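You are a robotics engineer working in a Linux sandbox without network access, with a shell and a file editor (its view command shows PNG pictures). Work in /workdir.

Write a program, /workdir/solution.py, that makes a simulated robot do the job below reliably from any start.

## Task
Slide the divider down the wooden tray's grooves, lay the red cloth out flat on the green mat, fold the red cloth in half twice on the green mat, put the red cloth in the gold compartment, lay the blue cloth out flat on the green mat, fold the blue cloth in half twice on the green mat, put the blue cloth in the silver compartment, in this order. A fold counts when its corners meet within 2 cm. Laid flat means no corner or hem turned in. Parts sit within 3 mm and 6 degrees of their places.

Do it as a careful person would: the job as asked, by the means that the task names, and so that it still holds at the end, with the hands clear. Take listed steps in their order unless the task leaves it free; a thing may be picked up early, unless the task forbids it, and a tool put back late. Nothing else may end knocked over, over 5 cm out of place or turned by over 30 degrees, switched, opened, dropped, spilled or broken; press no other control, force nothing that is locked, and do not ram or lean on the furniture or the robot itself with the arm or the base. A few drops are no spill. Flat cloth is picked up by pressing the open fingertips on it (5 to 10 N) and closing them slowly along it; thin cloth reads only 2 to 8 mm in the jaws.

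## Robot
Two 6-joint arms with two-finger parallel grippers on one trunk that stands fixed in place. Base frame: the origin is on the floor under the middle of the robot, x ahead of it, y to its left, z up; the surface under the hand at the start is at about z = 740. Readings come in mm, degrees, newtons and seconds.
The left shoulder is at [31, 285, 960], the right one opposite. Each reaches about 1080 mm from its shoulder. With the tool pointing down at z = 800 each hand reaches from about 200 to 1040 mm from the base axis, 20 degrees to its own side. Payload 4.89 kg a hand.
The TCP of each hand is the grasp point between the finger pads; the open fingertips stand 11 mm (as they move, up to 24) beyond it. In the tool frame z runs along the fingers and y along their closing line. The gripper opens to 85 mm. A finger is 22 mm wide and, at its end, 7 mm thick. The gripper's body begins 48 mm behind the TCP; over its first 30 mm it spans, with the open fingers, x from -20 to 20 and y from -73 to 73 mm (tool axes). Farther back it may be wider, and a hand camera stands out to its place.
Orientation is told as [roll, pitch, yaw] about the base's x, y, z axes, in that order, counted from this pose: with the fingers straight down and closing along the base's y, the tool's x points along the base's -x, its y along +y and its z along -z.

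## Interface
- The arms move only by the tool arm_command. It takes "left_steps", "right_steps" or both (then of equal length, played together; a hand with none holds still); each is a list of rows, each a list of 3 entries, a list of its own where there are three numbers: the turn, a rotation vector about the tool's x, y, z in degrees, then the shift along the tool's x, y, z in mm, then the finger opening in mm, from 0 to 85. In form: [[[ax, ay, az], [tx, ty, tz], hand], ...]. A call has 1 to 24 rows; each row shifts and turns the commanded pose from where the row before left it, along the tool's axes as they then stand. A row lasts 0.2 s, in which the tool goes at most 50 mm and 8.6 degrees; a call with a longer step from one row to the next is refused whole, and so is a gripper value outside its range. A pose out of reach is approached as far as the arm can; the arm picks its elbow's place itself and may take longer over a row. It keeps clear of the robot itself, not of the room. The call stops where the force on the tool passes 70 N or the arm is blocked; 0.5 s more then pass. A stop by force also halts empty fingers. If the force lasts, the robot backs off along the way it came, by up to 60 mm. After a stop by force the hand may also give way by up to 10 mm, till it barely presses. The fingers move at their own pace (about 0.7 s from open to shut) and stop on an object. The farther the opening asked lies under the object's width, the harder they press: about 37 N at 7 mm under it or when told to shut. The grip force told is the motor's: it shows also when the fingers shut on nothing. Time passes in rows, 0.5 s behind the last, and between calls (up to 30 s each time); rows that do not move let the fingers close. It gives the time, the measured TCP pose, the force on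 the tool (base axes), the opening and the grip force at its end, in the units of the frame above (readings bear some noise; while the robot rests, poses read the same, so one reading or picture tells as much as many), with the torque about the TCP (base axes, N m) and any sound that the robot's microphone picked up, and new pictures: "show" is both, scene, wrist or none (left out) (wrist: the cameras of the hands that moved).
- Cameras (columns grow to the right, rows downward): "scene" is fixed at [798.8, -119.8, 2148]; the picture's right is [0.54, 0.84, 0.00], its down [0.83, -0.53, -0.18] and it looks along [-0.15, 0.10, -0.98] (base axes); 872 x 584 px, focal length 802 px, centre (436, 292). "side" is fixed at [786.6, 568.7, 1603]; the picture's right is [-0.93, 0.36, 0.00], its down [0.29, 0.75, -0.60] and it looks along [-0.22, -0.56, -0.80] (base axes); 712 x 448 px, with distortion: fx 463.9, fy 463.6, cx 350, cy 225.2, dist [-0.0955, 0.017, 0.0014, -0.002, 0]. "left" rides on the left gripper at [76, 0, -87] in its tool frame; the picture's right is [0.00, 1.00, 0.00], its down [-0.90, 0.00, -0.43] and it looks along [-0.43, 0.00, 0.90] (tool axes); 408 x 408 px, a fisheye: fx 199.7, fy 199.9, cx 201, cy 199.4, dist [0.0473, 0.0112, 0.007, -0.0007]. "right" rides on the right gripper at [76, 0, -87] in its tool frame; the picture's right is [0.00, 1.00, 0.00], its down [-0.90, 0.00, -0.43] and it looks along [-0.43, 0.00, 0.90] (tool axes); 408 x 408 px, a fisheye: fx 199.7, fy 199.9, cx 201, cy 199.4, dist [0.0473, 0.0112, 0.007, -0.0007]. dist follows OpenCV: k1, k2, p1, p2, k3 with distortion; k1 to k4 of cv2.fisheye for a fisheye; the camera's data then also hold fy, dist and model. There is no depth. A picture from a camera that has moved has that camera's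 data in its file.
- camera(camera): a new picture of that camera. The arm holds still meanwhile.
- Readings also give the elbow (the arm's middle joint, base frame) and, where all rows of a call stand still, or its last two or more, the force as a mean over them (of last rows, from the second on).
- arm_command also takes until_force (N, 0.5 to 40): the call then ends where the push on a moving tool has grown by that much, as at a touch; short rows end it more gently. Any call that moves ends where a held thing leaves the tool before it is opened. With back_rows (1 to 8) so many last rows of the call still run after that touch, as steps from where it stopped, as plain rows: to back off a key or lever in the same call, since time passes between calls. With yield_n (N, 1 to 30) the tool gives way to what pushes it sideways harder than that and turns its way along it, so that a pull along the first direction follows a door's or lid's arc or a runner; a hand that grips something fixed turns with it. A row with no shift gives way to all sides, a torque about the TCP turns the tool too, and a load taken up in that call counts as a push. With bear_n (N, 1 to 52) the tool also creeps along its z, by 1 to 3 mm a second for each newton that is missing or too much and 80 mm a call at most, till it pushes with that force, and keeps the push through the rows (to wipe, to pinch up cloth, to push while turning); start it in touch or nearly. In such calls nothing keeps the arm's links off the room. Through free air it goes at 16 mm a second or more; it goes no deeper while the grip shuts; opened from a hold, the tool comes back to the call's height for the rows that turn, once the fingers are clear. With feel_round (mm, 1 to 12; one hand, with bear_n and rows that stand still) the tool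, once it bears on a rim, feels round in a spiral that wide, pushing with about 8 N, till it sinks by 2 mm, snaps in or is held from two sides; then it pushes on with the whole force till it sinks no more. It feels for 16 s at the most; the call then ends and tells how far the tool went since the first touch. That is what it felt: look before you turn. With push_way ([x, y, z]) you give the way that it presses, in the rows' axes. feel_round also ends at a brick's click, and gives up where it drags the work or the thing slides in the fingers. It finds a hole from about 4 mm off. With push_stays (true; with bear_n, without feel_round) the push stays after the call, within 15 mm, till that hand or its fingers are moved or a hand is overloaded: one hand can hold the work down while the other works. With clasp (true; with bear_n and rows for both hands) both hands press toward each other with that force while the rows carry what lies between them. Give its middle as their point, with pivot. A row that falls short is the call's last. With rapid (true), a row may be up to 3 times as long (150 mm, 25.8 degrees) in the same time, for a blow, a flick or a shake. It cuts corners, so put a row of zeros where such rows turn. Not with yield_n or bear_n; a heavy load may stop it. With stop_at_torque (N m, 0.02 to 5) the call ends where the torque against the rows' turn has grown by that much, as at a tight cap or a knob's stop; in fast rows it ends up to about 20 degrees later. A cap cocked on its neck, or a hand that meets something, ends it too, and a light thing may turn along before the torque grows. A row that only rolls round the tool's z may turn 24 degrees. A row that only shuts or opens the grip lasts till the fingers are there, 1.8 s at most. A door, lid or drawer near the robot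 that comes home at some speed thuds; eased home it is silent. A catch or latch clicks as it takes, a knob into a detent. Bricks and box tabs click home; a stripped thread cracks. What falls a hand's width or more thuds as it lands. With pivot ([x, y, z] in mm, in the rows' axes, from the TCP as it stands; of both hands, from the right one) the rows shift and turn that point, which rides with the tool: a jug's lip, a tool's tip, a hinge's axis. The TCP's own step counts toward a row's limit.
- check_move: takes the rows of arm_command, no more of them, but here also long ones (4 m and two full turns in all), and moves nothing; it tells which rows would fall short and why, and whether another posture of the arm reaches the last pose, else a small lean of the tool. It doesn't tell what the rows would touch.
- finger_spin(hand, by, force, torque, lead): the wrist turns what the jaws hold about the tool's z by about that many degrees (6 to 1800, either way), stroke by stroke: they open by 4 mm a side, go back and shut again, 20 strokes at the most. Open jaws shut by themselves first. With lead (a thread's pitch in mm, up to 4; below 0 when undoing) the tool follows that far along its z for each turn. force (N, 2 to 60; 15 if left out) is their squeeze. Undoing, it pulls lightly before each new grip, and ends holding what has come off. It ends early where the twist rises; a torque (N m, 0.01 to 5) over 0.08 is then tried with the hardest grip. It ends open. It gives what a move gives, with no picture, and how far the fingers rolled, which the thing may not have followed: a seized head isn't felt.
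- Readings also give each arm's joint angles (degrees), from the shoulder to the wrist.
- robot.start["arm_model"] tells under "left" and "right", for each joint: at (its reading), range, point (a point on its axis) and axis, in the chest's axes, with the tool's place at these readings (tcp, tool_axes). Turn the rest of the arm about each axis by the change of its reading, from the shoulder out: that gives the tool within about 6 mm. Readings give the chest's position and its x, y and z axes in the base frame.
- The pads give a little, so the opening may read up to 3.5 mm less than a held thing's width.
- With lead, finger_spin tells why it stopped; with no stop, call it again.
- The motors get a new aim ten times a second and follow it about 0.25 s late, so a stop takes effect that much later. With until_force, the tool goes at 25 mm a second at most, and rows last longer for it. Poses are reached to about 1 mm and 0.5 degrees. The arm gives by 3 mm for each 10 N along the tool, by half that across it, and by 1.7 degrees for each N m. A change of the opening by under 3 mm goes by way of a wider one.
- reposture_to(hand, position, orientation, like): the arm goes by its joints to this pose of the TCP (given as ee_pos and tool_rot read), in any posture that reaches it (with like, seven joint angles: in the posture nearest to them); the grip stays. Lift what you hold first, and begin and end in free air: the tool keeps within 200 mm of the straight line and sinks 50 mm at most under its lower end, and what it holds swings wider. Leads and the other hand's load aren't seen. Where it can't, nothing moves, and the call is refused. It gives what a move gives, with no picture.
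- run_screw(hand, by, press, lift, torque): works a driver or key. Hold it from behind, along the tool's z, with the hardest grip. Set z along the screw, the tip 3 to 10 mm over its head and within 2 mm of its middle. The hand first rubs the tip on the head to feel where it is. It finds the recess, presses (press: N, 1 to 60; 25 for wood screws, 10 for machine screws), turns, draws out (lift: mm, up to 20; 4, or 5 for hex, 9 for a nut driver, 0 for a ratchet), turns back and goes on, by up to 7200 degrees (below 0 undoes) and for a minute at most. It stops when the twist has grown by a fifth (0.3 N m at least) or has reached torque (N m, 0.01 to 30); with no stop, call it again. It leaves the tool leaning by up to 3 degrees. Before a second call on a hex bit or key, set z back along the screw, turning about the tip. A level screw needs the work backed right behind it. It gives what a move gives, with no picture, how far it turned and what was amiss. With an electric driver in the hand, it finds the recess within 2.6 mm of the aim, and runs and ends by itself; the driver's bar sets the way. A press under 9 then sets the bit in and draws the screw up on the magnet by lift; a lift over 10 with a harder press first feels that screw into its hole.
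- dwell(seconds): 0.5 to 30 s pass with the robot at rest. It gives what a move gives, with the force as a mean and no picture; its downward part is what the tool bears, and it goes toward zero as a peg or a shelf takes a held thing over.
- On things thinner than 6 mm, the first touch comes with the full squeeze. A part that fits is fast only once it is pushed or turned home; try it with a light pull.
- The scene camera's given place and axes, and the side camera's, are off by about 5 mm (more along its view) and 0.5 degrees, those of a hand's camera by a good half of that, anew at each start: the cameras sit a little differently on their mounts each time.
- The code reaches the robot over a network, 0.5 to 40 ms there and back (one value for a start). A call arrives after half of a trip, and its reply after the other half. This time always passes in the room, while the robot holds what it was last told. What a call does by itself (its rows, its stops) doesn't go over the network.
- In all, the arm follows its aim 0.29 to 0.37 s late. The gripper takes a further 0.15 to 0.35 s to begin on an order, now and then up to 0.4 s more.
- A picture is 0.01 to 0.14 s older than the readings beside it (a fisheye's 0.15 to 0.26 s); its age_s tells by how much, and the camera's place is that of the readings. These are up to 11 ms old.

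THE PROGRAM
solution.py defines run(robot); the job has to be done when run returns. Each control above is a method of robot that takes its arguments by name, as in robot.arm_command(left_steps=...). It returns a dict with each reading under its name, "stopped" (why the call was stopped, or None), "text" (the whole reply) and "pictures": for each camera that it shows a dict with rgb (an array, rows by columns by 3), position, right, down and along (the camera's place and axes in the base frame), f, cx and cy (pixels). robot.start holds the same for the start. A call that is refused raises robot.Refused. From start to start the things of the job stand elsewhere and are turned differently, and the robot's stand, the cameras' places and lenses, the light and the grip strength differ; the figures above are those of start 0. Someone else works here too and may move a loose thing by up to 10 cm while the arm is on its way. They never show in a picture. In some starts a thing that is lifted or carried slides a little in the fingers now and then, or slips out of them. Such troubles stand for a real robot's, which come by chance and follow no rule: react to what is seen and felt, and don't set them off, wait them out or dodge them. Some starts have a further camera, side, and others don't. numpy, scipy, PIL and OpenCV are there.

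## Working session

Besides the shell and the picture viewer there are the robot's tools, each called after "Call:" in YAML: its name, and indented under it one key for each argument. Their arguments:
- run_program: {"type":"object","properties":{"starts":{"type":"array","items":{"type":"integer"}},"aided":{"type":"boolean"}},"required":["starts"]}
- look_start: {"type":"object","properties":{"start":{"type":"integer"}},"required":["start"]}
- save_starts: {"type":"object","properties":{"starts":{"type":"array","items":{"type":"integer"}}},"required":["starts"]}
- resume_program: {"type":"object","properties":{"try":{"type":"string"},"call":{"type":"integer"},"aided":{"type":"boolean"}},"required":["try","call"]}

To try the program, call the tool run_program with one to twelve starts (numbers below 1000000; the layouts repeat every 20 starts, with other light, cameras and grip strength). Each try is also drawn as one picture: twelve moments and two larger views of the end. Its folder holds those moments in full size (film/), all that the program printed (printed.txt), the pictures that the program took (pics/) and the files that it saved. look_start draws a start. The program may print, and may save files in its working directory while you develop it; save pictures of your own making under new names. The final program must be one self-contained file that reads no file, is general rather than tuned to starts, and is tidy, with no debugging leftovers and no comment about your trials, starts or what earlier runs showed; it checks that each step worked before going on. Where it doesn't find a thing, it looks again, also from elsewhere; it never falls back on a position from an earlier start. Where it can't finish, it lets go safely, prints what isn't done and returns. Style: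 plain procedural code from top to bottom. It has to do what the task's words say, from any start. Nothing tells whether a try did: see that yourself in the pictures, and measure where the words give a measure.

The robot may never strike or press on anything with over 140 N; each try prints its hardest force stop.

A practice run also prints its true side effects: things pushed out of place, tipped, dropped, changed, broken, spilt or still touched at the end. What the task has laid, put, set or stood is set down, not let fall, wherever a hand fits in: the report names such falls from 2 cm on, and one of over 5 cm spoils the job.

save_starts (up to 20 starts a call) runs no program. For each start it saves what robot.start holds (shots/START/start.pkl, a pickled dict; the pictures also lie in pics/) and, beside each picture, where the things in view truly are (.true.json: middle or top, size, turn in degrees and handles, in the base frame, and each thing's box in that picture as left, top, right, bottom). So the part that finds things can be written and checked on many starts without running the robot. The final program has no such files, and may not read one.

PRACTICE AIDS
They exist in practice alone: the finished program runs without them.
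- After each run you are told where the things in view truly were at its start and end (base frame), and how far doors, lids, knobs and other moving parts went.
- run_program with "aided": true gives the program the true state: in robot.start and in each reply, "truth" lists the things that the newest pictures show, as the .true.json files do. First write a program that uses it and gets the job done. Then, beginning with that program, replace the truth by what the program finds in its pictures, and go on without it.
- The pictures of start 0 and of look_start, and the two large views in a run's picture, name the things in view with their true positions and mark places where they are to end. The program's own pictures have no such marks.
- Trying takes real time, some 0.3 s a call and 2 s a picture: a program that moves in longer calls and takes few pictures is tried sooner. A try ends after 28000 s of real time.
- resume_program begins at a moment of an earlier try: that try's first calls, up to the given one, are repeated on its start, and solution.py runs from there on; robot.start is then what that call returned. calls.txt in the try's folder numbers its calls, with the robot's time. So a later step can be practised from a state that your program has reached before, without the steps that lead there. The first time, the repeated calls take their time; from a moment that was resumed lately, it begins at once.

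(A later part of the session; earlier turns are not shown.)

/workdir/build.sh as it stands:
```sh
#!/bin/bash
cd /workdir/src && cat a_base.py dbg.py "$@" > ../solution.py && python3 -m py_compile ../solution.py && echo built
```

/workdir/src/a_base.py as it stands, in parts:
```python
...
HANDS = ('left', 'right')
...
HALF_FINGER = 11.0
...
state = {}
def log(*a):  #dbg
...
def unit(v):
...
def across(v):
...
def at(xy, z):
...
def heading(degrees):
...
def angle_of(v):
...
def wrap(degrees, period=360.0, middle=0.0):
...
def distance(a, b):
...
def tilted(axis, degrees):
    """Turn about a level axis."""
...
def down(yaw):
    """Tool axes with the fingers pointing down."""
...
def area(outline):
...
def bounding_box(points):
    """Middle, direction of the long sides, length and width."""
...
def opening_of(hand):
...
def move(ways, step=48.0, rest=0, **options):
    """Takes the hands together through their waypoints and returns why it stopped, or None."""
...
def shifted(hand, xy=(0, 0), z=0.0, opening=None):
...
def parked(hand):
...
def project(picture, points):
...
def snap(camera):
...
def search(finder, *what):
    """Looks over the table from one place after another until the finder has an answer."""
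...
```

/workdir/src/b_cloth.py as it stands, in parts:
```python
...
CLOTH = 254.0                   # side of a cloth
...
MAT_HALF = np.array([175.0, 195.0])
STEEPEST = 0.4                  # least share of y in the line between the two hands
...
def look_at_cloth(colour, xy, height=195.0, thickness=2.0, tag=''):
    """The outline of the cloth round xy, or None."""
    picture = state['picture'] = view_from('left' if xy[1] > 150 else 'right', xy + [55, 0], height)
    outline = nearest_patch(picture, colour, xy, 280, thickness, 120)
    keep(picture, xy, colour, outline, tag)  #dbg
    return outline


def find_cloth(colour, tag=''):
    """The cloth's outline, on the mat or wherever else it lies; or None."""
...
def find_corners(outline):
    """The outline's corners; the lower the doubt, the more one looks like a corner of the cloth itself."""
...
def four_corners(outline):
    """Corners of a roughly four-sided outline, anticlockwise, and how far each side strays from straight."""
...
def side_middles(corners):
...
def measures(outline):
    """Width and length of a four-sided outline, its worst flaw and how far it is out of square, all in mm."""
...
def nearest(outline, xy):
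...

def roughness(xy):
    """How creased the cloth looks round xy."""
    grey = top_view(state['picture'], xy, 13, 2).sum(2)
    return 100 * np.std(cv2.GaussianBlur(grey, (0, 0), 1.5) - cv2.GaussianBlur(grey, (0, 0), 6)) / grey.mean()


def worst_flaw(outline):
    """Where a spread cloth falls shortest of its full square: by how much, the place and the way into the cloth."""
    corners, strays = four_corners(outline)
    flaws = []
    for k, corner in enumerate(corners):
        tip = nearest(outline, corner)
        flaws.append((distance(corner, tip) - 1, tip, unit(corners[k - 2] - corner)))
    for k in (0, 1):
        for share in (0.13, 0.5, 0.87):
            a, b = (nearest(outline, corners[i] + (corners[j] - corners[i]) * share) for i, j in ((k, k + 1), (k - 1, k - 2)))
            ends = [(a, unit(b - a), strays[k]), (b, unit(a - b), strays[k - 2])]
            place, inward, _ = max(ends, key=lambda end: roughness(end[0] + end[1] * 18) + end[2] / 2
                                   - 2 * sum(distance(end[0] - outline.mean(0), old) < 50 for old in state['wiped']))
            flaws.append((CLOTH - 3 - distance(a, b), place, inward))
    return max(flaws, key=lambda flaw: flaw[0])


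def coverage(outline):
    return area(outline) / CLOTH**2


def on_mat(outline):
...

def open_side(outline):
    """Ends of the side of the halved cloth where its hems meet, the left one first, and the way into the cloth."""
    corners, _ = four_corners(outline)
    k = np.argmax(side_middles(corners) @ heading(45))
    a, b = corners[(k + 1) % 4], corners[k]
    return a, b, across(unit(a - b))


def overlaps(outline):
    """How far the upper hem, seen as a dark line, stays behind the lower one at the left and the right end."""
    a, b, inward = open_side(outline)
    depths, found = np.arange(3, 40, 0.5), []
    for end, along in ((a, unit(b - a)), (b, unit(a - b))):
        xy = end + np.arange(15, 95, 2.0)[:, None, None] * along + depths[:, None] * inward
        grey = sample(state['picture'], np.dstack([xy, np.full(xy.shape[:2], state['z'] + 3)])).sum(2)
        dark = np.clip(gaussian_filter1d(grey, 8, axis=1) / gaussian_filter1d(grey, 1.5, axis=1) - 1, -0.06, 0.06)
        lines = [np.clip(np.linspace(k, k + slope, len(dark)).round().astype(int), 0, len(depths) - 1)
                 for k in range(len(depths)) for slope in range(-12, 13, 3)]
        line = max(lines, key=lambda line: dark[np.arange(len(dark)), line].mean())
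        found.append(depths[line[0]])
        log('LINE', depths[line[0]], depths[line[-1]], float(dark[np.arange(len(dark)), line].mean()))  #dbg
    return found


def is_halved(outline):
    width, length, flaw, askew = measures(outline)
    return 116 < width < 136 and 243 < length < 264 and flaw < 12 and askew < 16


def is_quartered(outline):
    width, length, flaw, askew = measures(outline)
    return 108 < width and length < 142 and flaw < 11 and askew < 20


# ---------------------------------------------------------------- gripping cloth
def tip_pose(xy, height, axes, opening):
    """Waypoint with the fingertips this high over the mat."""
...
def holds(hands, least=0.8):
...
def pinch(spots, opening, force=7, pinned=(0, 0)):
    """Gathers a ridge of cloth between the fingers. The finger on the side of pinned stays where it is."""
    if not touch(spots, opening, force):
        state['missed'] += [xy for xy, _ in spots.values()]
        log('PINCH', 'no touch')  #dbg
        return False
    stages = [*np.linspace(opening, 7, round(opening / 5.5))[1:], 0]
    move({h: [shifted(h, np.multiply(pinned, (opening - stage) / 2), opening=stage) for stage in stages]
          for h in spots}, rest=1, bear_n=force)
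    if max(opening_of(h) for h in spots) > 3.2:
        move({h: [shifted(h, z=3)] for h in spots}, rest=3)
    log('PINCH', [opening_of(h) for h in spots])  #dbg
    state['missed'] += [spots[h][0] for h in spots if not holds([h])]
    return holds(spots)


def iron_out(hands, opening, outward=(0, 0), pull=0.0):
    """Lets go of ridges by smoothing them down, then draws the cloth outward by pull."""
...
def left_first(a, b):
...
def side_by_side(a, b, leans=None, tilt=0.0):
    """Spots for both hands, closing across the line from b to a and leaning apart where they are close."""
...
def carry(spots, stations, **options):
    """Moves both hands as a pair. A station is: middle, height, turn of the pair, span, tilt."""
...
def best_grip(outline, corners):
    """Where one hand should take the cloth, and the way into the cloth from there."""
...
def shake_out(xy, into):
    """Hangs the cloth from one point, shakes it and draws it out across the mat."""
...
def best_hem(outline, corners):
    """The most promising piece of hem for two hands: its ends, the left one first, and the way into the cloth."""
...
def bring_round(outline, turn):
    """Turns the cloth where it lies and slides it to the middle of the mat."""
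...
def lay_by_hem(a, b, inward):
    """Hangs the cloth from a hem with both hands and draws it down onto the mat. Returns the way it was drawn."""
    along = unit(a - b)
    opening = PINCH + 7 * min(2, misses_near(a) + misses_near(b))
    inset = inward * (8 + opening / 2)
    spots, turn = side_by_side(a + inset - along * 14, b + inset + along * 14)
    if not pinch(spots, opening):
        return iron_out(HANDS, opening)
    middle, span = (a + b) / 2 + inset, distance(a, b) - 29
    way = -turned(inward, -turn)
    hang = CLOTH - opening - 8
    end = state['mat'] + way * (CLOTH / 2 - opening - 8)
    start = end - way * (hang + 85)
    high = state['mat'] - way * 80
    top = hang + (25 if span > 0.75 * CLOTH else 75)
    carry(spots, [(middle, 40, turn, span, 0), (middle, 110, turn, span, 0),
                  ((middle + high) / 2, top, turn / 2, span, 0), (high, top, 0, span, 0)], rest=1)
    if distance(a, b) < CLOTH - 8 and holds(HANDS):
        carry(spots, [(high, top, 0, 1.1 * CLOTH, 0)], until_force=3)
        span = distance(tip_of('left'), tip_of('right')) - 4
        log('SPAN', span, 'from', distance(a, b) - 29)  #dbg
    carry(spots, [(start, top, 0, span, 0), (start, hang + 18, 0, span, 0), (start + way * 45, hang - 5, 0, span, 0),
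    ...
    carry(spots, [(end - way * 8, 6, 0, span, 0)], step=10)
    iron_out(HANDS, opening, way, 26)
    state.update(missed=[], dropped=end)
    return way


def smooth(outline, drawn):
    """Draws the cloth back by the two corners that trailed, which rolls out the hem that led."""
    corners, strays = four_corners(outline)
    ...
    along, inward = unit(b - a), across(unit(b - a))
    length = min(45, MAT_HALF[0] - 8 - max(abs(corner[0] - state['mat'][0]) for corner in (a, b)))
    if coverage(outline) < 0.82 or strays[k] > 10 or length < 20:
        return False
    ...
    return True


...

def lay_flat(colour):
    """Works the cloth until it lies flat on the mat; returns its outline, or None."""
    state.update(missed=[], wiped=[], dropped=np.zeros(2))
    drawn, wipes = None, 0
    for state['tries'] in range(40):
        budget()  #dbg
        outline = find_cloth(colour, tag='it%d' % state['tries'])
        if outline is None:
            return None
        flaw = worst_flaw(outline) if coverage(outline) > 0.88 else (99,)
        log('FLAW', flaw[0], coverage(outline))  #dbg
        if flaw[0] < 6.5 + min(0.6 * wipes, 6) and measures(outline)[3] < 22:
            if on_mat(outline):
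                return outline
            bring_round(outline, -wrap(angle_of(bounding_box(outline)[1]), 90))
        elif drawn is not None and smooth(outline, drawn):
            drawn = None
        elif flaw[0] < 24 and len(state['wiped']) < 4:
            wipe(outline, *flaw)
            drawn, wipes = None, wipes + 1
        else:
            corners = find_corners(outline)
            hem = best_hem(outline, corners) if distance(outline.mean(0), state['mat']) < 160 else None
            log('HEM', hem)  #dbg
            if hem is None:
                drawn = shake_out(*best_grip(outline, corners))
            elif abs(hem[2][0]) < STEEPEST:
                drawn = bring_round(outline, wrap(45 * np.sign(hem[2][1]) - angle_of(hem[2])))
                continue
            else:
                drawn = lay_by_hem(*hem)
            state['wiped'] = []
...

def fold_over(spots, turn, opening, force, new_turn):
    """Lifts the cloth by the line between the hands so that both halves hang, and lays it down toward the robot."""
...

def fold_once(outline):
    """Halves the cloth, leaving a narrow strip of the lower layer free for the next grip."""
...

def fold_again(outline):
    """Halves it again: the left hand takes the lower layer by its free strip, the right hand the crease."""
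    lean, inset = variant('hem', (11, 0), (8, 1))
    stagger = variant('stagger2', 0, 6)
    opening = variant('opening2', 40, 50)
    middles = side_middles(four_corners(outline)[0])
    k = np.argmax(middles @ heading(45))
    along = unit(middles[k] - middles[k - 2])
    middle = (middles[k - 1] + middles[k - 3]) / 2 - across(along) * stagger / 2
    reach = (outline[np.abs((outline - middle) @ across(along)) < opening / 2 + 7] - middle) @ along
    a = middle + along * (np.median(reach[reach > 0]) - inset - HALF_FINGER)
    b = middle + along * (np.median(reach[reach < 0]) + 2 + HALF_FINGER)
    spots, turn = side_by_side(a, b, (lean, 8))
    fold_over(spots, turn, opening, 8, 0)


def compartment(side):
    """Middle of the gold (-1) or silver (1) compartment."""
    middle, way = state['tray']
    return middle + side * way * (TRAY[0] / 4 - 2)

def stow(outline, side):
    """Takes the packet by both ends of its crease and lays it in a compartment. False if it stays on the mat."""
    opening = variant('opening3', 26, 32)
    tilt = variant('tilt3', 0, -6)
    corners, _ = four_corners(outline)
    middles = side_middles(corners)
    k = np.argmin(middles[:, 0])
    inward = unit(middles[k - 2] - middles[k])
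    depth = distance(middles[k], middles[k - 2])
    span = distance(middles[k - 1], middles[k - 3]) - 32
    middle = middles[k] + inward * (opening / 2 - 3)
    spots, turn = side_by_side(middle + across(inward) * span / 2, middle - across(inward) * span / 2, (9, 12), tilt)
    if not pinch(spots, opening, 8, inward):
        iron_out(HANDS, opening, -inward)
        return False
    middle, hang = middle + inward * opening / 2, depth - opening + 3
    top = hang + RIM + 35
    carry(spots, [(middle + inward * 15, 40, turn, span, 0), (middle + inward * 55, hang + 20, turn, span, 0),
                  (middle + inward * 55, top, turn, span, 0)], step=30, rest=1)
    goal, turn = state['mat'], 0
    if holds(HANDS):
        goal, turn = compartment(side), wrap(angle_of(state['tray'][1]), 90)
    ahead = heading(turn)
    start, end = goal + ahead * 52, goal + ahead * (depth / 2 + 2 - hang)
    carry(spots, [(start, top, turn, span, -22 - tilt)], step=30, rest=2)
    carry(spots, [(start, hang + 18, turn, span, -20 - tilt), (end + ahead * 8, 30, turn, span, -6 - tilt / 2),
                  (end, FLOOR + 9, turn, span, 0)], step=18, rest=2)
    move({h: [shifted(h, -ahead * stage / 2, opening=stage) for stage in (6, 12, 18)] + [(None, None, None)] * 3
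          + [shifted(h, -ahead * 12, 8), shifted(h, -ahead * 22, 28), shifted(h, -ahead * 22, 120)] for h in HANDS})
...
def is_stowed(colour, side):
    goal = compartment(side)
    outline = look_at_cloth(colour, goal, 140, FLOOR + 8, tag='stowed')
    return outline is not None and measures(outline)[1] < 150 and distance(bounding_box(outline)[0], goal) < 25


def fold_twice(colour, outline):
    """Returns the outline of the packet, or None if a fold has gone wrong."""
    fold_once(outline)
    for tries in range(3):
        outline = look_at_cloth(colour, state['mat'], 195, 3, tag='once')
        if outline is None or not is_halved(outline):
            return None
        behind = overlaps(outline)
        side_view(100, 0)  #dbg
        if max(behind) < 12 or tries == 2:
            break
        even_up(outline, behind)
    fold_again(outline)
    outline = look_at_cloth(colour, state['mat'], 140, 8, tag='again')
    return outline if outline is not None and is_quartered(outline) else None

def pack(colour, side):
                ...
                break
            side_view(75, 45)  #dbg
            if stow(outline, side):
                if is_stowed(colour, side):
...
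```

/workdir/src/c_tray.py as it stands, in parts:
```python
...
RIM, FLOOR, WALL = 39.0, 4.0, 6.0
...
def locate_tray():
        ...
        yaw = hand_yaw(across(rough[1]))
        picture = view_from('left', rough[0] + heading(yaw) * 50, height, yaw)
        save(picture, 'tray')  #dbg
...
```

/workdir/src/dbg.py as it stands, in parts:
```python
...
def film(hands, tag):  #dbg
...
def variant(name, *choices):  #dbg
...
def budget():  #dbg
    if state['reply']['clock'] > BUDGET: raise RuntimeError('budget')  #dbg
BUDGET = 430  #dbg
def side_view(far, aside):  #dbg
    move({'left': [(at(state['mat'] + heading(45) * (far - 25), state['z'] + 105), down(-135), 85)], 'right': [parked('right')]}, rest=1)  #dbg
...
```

View /workdir/pics/a.png

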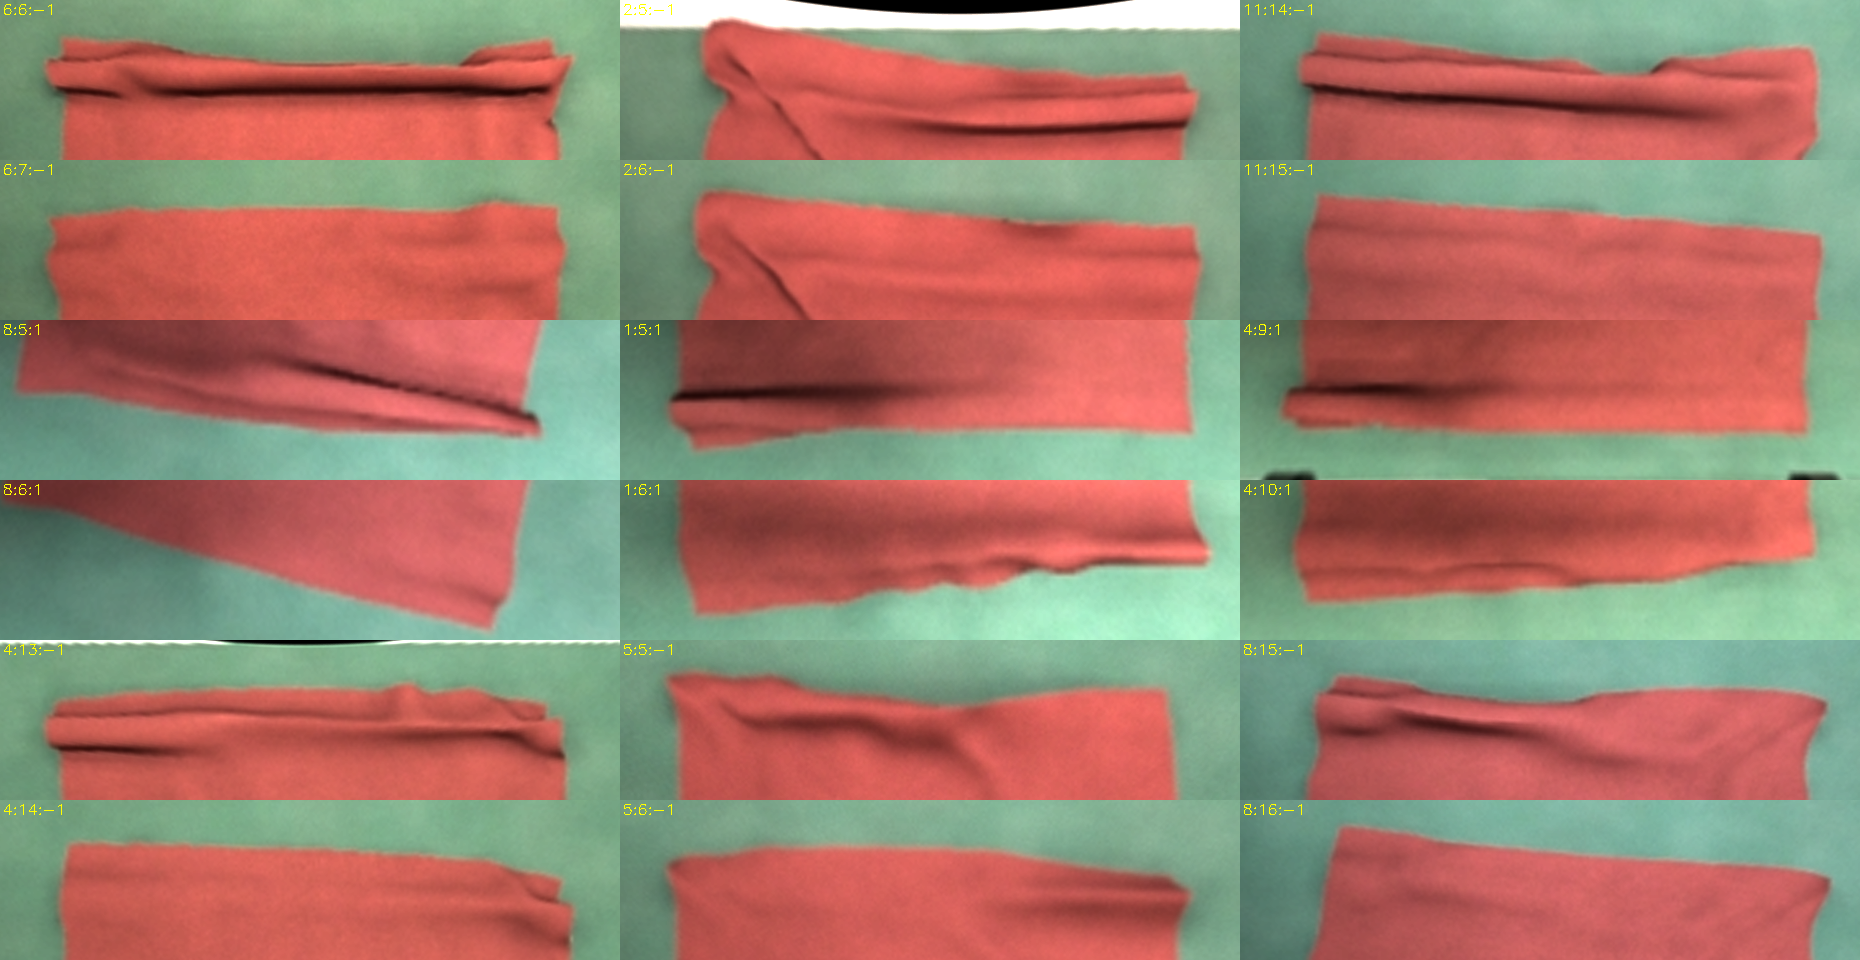

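```bash
cd /workdir && cp src/b_cloth.py src/b_cloth_014.py && python3 - <<'E'
import re
s=open('src/b_cloth.py').read()
def cut(name):
    global s
    m=re.search(r'^def %s\(.*?(?=^def |^# -----|\Z)'%name,s,re.S|re.M); s=s[:m.start()]+s[m.end():]
def put(name,text):
    global s
    m=re.search(r'^def %s\(.*?(?=^def |^# -----|\Z)'%name,s,re.S|re.M); s=s[:m.start()]+text.strip('\n')+'\n\n\n'+s[m.end():]
for n in ('roughness','open_side','overlaps','wipe','even_up'): cut(n)
s=s.replace("picture = state['picture'] = view_from","picture = view_from")
put('worst_flaw','''
def unevenness(outline):
    """How far a spread cloth falls short of its full square, in mm; a blunt corner weighs more than a wrinkle."""
    if coverage(outline) < 0.88:
        return np.inf
    corners, strays = four_corners(outline)
    blunt = [distance(corner, nearest(outline, corner)) for corner in corners]
    spans = [distance(*(nearest(outline, corners[i] + (corners[j] - corners[i]) * share)
                        for i, j in ((k, k + 1), (k - 1, k - 2)))) for k in (0, 1) for share in (0.13, 0.5, 0.87)]
    askew = abs(distance(corners[0], corners[2]) - distance(corners[1], corners[3]))
    log('UNEVEN', 'blunt', np.array(blunt), 'stray', strays, 'short', CLOTH - 3 - np.array(spans), 'askew', askew)  #dbg
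    return max(1.4 * max(blunt), 1.3 * max(strays), CLOTH - 3 - min(spans), askew / 2)
''')
s=s.replace('''def coverage(outline):''','''def edge_ahead(outline, xy, way):
    """Where a finger that goes from xy along way leaves the cloth."""
    track = (outline - xy)[np.abs((outline - xy) @ across(way)) < HALF_FINGER] @ way
    return xy + way * np.percentile(track[track > 0], 75)


def coverage(outline):''')
put('is_halved','''
def is_halved(outline):
    width, length, flaw, askew = measures(outline)
    return 116 < width < 131 and 240 < length < 262 and flaw < 11 and askew < 16
''')
put('is_quartered','''
def is_quartered(outline):
    width, length, flaw, askew = measures(outline)
    return 105 < width and length < 145 and flaw < 14 and askew < 22
''')
s=s.replace("stages = [*np.linspace(opening, 7, round(opening / 5.5))[1:], 0]","stages = [*np.linspace(opening, 12, round(opening / 5.5) - 1)[1:], 0]")
s=s.replace("log('PINCH', [opening_of(h) for h in spots])","log('PINCH', [opening_of(h) for h in spots], [round(state['reply'][h + '_gripper_force']) for h in spots])")
s=s.replace('''    end = state['mat'] + way * (CLOTH / 2 - opening - 8)
''','''    end = state['mat'] + way * (CLOTH / 2 - opening + (35 if span > 0.75 * CLOTH else -8))
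''')
s=s.replace("    iron_out(HANDS, opening, way, 26)\n","    iron_out(HANDS, opening, way, variant('pull', 0, 12))\n")
s=s.replace("length = min(45, MAT_HALF[0] - 8 -","length = min(75, MAT_HALF[0] - 8 -")
s=s.replace("if coverage(outline) < 0.82 or strays[k] > 10 or length < 20:","if coverage(outline) < 0.78 or strays[k] > 10 or length < 20:")
put('lay_flat','''
def lay_flat(colour):
    """Works the cloth until it lies flat on the mat; returns its outline, or None."""
    state.update(missed=[], dropped=np.zeros(2))
    drawn, allowed = None, 8.0
    for state['tries'] in range(40):
        budget()  #dbg
        outline = find_cloth(colour, tag='it%d' % state['tries'])
        if outline is None:
            return None
        flaw = unevenness(outline)
        log('FLAW', 99 if flaw > 99 else flaw, coverage(outline))  #dbg
        if drawn is not None and flaw > 5 and smooth(outline, drawn):
            drawn = None
        elif flaw < allowed:
            if on_mat(outline):
                return outline
            drawn = bring_round(outline, -wrap(angle_of(bounding_box(outline)[1]), 90))
        else:
            allowed = min(allowed + 1.0 * (flaw < 40), 13)
            corners = find_corners(outline)
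            hem = best_hem(outline, corners) if distance(outline.mean(0), state['mat']) < 160 else None
            log('HEM', hem)  #dbg
            if hem is None:
                drawn = shake_out(*best_grip(outline, corners))
            elif abs(hem[2][0]) < STEEPEST:
                drawn = bring_round(outline, wrap(45 * np.sign(hem[2][1]) - angle_of(hem[2])))
            else:
                drawn = lay_by_hem(*hem)
    return None
''')
cut('fold_over')
put('fold_once','''
def let_slide_off(way, length):
    """Opens the slanting fingers a little and draws them out from under the end of the cloth."""
    move({h: [(None, None, 14), (None, None, 14), shifted(h, way * length, 6), shifted(h, way * (length + 23), 40),
              shifted(h, way * (length + 23), 110)] for h in HANDS})


def fold_once(outline):
    """Lifts the cloth by its middle line so that both halves hang, and lays it down aslant."""
    opening = variant('opening1', 34, 44)
    middles = side_middles(four_corners(outline)[0])
    k = np.argmax(middles[:, 1])
    along, middle = unit(middles[k] - middles[k - 2]), (middles[k] + middles[k - 2]) / 2
    span = distance(middles[k], middles[k - 2]) - 29
    spots, turn = side_by_side(middles[k] - along * 14, middles[k - 2] + along * 14)
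    if not pinch(spots, opening):
        return iron_out(HANDS, opening)
    way, hang = -heading(45), (CLOTH - opening) / 2
    end = state['mat'] + way * (CLOTH / 4 - opening / 2)
    start = end - way * (hang + 65)
    carry(spots, [(middle, 40, turn, span, 0), (middle, hang + 20, turn, span, 0), (start, hang + 20, 45, span, 0)],
          step=35, rest=1)
    carry(spots, [(start + way * 35, hang - 3, 45, span, -8), (end - way * 30, 25, 45, span, -34),
                  (end, 11, 45, span, -38)], step=25, rest=1)
    let_slide_off(way, opening / 2 + 8)


def tracks(outline, outward):
    """The folded cloth's own direction nearest to outward, and a point for each hand near its two flanks."""
    middles = side_middles(four_corners(outline)[0])
    k = np.argmax(middles @ outward)
    aside = unit(middles[k - 1] - middles[k - 3])
    return unit(middles[k] - middles[k - 2]), left_first(middles[k - 1] - aside * 16, middles[k - 3] + aside * 16)


def take_edge(outline, outward, opening, tilt):
    """In each hand one finger pins the cloth and the other shoves the edge, with all its layers, up against it."""
    outward, points = tracks(outline, outward)
    a, b = (edge_ahead(outline, xy, outward) - outward * (opening / 2 - 3) for xy in points)
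    spots, turn = side_by_side(a, b, (9, 12), tilt * np.sign(outward[0]))
    if pinch(spots, opening, 8, -outward):
        return spots, turn, (a + b) / 2 - outward * opening / 2, distance(a, b)
    return iron_out(HANDS, opening, outward)
''')
put('fold_again','''
def fold_again(outline):
    """Takes the near end of the halved cloth and lays it over onto the far end."""
    opening = variant('opening2', 24, 32)
    over = variant('over', 0, 6)
    way, points = tracks(outline, heading(-45))
    a, b = (edge_ahead(outline, xy, way) - way * (opening - 3 - over) for xy in points)
    held = take_edge(outline, -way, opening, 5)
    if held is None:
        return
    spots, turn, start, span = held
    end, end_turn, rise = (a + b) / 2, angle_of(a - b) - 90, distance(start, (a + b) / 2) / 2
    log('FLIP', start, end, [edge_ahead(outline, xy, way) for xy in points])  #dbg
    carry(spots, [(start + (end - start) * share, height, turn + (end_turn - turn) * share, span, tilt)
                  for share, height, tilt in ((0.1, 28, 5), (0.5, 0.88 * rise, 20), (0.85, 42, 38), (1, 16, 43))],
          step=20, rest=1)
    film(HANDS, 'flipped')  #dbg
    let_slide_off(way, opening / 2 + 8)
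''')
put('stow','''
def stow(outline, side):
    """Takes the packet by one edge and lays it in a compartment. False if it stays on the mat."""
    opening = variant('opening3', 28, 34)
    sense = variant('sense', 1, 1, -1)
    outward, points = tracks(outline, sense * heading(-45))
    depth = np.mean([distance(edge_ahead(outline, xy, outward), edge_ahead(outline, xy, -outward)) for xy in points])
    held = take_edge(outline, outward, opening, 6)
    if held is None:
        return False
    spots, turn, middle, span = held
    hang = depth - opening + 3
    top = hang + RIM + 35
    carry(spots, [(middle - outward * 15, 40, turn, span, 0), (middle - outward * 55, hang + 20, turn, span, 0),
                  (middle - outward * 55, top, turn, span, 0)], step=30, rest=1)
    goal, turn = state['mat'], 0
    if holds(HANDS):
        goal, turn = compartment(side), wrap(angle_of(state['tray'][1]), 90)
    way = sense * heading(turn)
    start, end = goal - way * 52, goal + way * (hang - depth / 2 - 2)
    lean = -22 if sense < 0 else -12
    carry(spots, [(start, top, turn, span, lean - 6 * sense)], step=30, rest=2)
    carry(spots, [(start, hang + 18, turn, span, lean - 6 * sense), (end - way * 8, 30, turn, span, -3),
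                  (end, FLOOR + 11, turn, span, 0)], step=18, rest=2)
    move({h: [shifted(h, way * stage / 2, opening=stage) for stage in (6, 12, 18)] + [(None, None, None)] * 3
          + [shifted(h, way * 12, 8), shifted(h, way * 22, 28), shifted(h, way * 22, 120)] for h in HANDS})
    return True
''')
put('fold_twice','''
def fold_twice(colour, outline):
    """Returns the outline of the packet, or None if a fold has gone wrong."""
    fold_once(outline)
    outline = look_at_cloth(colour, state['mat'], 195, 3, tag='once')
    for _ in range(3):
        if outline is None or not is_halved(outline):
            break
        fold_again(outline)
        outline = look_at_cloth(colour, state['mat'], 195, 3, tag='after')
    if outline is not None and area(outline) < 22000:
        outline = look_at_cloth(colour, outline.mean(0), 140, 8, tag='again')
    return outline if outline is not None and is_quartered(outline) else None
''')
s=s.replace("            side_view(75, 45)  #dbg\n","            peek(outline[np.argmax(outline[:, 0])], 0)  #dbg\n")
s=s.replace("            outline = look_at_cloth(colour, state['mat'], 140, 8, tag='again')\n    return False","            outline = look_at_cloth(colour, outline.mean(0), 140, 8, tag='again')\n    return False")
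s=s.replace("    outline = look_at_cloth(colour, goal, 140, FLOOR + 8, tag='stowed')\n","    outline = look_at_cloth(colour, goal, 140, FLOOR + 8, tag='stowed')\n    peek(goal + [55, 55], 25, 18)  #dbg\n")
open('src/b_cloth.py','w').write(s.rstrip('\n')+'\n')
d=open('src/dbg.py').read()
d=d[:d.index('def side_view')].replace('BUDGET = 430','BUDGET = 440')+'''def peek(xy, direction, lean=32):  #dbg
    axes = tilted(across(heading(direction)), lean) @ down(direction - 180)  #dbg
    move({'left': [tip_pose(xy + heading(direction) * 12, 45 if lean > 20 else 70, axes, 85)], 'right': [parked('right')]}, rest=1)  #dbg
    pic = snap('left'); n = state['n']  #dbg
    u, v = project(pic, at(xy, state['z'] + 8)).astype(int)  #dbg
    im = cv2.resize(np.pad(pic['rgb'], ((120, 120), (120, 120), (0, 0)))[v + 40:v + 160, u + 40:u + 200, ::-1], None, fx=3, fy=3, interpolation=cv2.INTER_CUBIC)  #dbg
    cv2.imwrite('p%02d.png' % n, im)  #dbg
    move({'left': [shifted('left', z=80)]})  #dbg
'''
open('src/dbg.py','w').write(d)
E
./build.sh c_tray.py b_cloth.py e13.py; cat mock.py | head -60
```

```text
built
"""Kinematic stand-in: catches coding errors only. usage: mock.py start pkl..."""
import sys,os,pickle,json,glob,numpy as np,inspect,importlib.util,shutil
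from scipy.spatial.transform import Rotation as Rot
F=np.diag([-1.,1,-1])
class Refused(Exception): pass
class Robot:
    Refused=Refused
    def __init__(s,k,files):
        s.start=pickle.load(open(f'/workdir/shots/{k}/start.pkl','rb')); s.files=files; s.t=0
        j=json.load(open(glob.glob(f'/workdir/shots/{k}/pics/*scene.true.json')[0]))
        s.start['truth']=j if isinstance(j,list) else j.get('things',j)
        s.p={h:np.array(s.start[h+'_ee_pos']) for h in('left','right')}; s.R={h:F.copy() for h in s.p}; s.g={h:85. for h in s.p}; s.last=s.start['pictures']['left']
    def reply(s):
        r=dict(clock=s.t,stopped=None,text='',pictures={})
        for h in s.p:
            r.update({h+'_ee_pos':s.p[h].tolist(),h+'_tool_rot':Rot.from_matrix(s.R[h]@F).as_euler('xyz',degrees=True).tolist(),h+'_opening':max(s.g[h],1.8),h+'_gripper_force':40.,h+'_wrist_force':[0,0,7],h+'_moment':[0,0,0]})
        return r
    def arm_command(s,left_steps=None,right_steps=None,**kw):
        assert not(left_steps and right_steps) or len(left_steps)==len(right_steps)
        for h,rows in(('left',left_steps),('right',right_steps)):
            assert rows is None or 0<len(rows)<=24
            for w,t,g in rows or []:
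                k=3 if kw.get('rapid') else 1
                assert np.linalg.norm(w)<=8.6*k and np.linalg.norm(t)<=50*k and 0<=g<=85,(w,t,g)
                json.dumps([w,t,g,kw])
                s.p[h]=s.p[h]+s.R[h]@t; s.R[h]=s.R[h]@Rot.from_rotvec(np.radians(w)).as_matrix(); s.g[h]=g
                if s.p[h][2]<755 and 'until_force' not in kw: print('LOW',h,s.p[h])
        s.t+=.2*len(left_steps or right_steps)+.5
        names=[f.function for f in inspect.stack()[:4]]
        r=s.reply()
        if 'feel_mat' in names and 'until_force' in kw: s.p['left'][2]=763.5; r=s.reply(); r['stopped']='force'
        if kw.get('until_force')==12: s.p['left'][2]+=6; r=s.reply(); r['stopped']='force'
        return r
    def check_move(s,**kw): return dict(text='all rows can be reached',stopped=None)
    def dwell(s,seconds): return s.reply()
    def camera(s,camera):
        names=[f.function for f in inspect.stack()[:6]]
        if camera in('scene','side'): return dict(pictures={camera:s.start['pictures'][camera]},text='',stopped=None)
        if any(n.startswith('look_at_cloth') for n in names) and s.files: s.last=pickle.load(open(s.files.pop(0),'rb'))['pic']
        else:
            for n,f in (('search','s01_search_mat_in'),('locate_tray','s03_tray'),('pick_divider','s07_divider'),('insert_divider','s08_hover'),('divider_seated','s09_final')):
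                if n in names: s.last=pickle.load(open(f'/workdir/runs/011_start0/{f}.pkl','rb'))['pic']; break
        return dict(pictures={camera:dict(s.last)},text='',stopped=None)
files=[os.path.abspath(f) for f in sys.argv[2:]]
shutil.rmtree('/tmp/mock',ignore_errors=True); os.makedirs('/tmp/mock'); os.chdir('/tmp/mock')
spec=importlib.util.spec_from_file_location('sol','/workdir/solution.py'); m=importlib.util.module_from_spec(spec); spec.loader.exec_module(m)
pk=m.pack; m.pack=lambda c,sd: pk(os.environ.get('COLOUR',c),sd)
m.run(Robot(int(sys.argv[1]),files))
if os.path.exists('log.txt'): print(''.join(l[:170].rstrip()+'\n' for l in open('log.txt') if ' move ' not in l))
```

```bash
cd /workdir && grep -h "LOOK.* pile" runs/01[234]_*/log.txt | sed 's/.*mid \[//; s/\].*//' | awk -F, '{printf "%d,%d\n", int($1/15+0.5)*15, int($2/15-0.5)*15}' | sort | uniq -c; for f in runs/01[02]_*/log.txt runs/011_*/log.txt; do n=$(grep -c DIVIDER $f); [ $n -gt 0 ] && echo $f $(grep -E "DIVIDER|HELD|DEPTH|PROUD" $f | awk '{printf "%s %s %s %s; ", $2,$3,$4,$5}' | cut -c1-230); done; sed -n '/HELD/,/PROUD/p' runs/012_start10/log.txt | cut -c1-220
```

```text
      1 360,0
      1 375,0
      1 390,0
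      1 420,0
      3 525,315
     15 540,-285
     20 540,-300
      1 615,-105
      1 615,-120
      1 630,-105
      1 660,-120
      2 720,-285
      6 720,-300
runs/012_start10/log.txt DIVIDER [854.2, 76.4] -104.0; DIVIDER [854.3, 76.1] -104.0; HELD 4.7 [[589.0, 330.0,; DEPTH 0.18 ; PROUD True -1.0 ;
runs/012_start11/log.txt DIVIDER [826.6, 27.9] -85.1; DIVIDER [826.7, 27.9] -85.2; HELD 4.5 [[589.0, 330.0,; DEPTH -0.34 ; PROUD True -0.64 ;
runs/012_start12/log.txt DIVIDER [816.1, 47.5] -88.7; DIVIDER [816.4, 47.7] -88.7; HELD 0.1 [[753.0, 126.0,; DIVIDER [752.7, 126.5] -89.8; DIVIDER [752.9, 126.1] -89.8; HELD 4.7 [[589.0, 330.0,; DEPTH 3.9 ; PROUD True -0.72 ;
runs/012_start13/log.txt DIVIDER [839.9, 27.2] -107.3; DIVIDER [840.1, 27.2] -107.3; HELD 5.0 [[586.0, 330.0,; DEPTH 43.7 ; HELD 5.0 [[588.0, 331.0,; DEPTH 3.2 ; PROUD True -0.9 ;
runs/012_start14/log.txt DIVIDER None None [[829.0,; DIVIDER [828.9, 81.2] -96.5; HELD 4.8 [[590.0, 332.0,; DEPTH -0.1 ; PROUD True -0.8 ;
runs/012_start15/log.txt DIVIDER [865.9, 152.0] -61.1; DIVIDER [865.2, 152.1] -61.2; HELD 4.4 [[589.0, 330.0,; DEPTH 0.22 ; PROUD True -0.88 ;
runs/012_start16/log.txt DIVIDER [854.8, 48.7] -110.4; DIVIDER [856.5, 47.8] -109.4; HELD 5.0 [[587.0, 329.0,; DEPTH 1.5 ; PROUD True -1.0 ;
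runs/012_start17/log.txt DIVIDER [871.7, 107.2] -70.0; DIVIDER [871.9, 107.4] -70.0; HELD 4.9 [[588.0, 332.0,; DEPTH 0.72 ; PROUD True -0.68 ;
runs/012_start18/log.txt DIVIDER [828.1, 148.1] -100.1; DIVIDER [827.1, 148.8] -101.2; HELD 4.5 [[591.0, 330.0,; DEPTH 0.29 ; PROUD True -0.91 ;
runs/012_start19/log.txt DIVIDER None None [[844.0,; DIVIDER [843.9, 153.2] -109.3; HELD 4.8 [[588.0, 330.0,; DEPTH -0.1 ; PROUD True -0.6 ;
runs/012_start8/log.txt DIVIDER [862.9, 191.0] -63.8; DIVIDER [862.3, 190.9] -64.4; HELD 4.9 [[592.0, 330.0,; DEPTH 18.9 ; HELD 4.8 [[589.0, 334.0,; DEPTH 15.5 ; HELD 4.5 [[590.0, 341.0,; DEPTH 15.3 ; HELD 4.5 [[587.0, 341.0,; DEPTH 15.3 ;
runs/012_start9/log.txt DIVIDER [841.1, 95.4] -98.6; DIVIDER [842.3, 95.0] -97.6; HELD 4.9 [[588.0, 332.0,; DEPTH 0.7 ; PROUD True -0.9 ;
runs/011_start0/log.txt DIVIDER None None [[853.0,; DIVIDER [853.2, 51.0] -118.6; DIVIDER [852.9, 50.7] -118.7; HELD 4.8 [[587.0, 328.0,; DEPTH 0.28 ;
runs/011_start1/log.txt DIVIDER [839.6, 78.3] -72.7; DIVIDER [839.5, 78.5] -72.5; HELD 4.8 [[588.0, 334.0,; DEPTH 2.4 ;
runs/011_start7/log.txt DIVIDER None None [[860.0,; DIVIDER None None [[860.0,; DIVIDER [859.8, 138.3] -70.4; DIVIDER [860.1, 138.4] -70.3; HELD 4.9 [[589.0, 330.0,; DEPTH -1.8 ;
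  43.0 HELD 4.7 [[589.0, 330.0, 823.0], -90.0, 0] [[614.0, 330.0, 760.0], -90.0, 0]
  44.5 move 3 real 1 | l e[0, 0, 0] p[613.4, 331.5, 837.4] r[0, -5, -90] f[0, -1, 0] o4.7 g36
  46.0 move 4 real 2 | l e[0, 0, -1] p[613.6, 331.8, 824.5] r[0, -5, -90] f[0, 1, 0] o4.7 g37
  47.4 move 4 real 1 | l e[0, 0, 0] p[612.7, 337.1, 825.6] r[0, -5, -90] f[1, -1, -1] o4.7 g36
  49.3 move 6 real 2 | l e[0, -1, 0] p[613.6, 332.9, 819.2] r[0, 0, -90] f[0, 1, 0] o4.7 g36
  51.9 move 9 real 4 | l e[1, -1, 6] p[613.8, 332.5, 791.1] r[0, 0, -90] f[-1, 0, 1] o4.7 g36 EXTRA stopped in row 9 (left hand): the force on the tool changed by as much as was asked; the commanded pose now lies on the 
  51.9 DEPTH 0.18
  53.4 move 2 real 1 | l e[0, 0, 0] p[613.5, 332.4, 790.9] r[0, 0, -90] f[0, 0, 0] o29.9 g0
  54.7 move 3 real 1 | l e[0, 0, 0] p[614.3, 333.0, 851.0] r[0, 0, -90] f[0, 0, -1] o29.9 g0
  56.6 move 3 real 2 | l e[0, 1, -1] p[613.6, 333.2, 860.1] r[0, 0, -90] f[1, 0, 1] o85.5 g0 | r e[0, -5, 0] p[520.2, -424.8, 999.6] r[0, 0, 45] f[0, 0, 0] o85.2 g0
  56.6 TRAY [613.6, 332.6] 0.252 [345.4, 174.1]
  56.6 BAR width 4.9 end [613.3, 400.8]
  59.9 move 12 real 3 | l e[-1, 1, 1] p[612.9, 333.5, 831.1] r[0, 0, 0] f[0, 0, 0] o0.1 g31
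  62.1 move 8 real 3 | l e[1, 0, 8] p[614.6, 333.0, 814.9] r[0, 0, 0] f[-1, 1, 2] o0.1 g28 EXTRA stopped in row 8 (left hand): the force on the tool changed by as much as was asked; the commanded pose now lies on the row
  62.1 PROUD True -1.0
```

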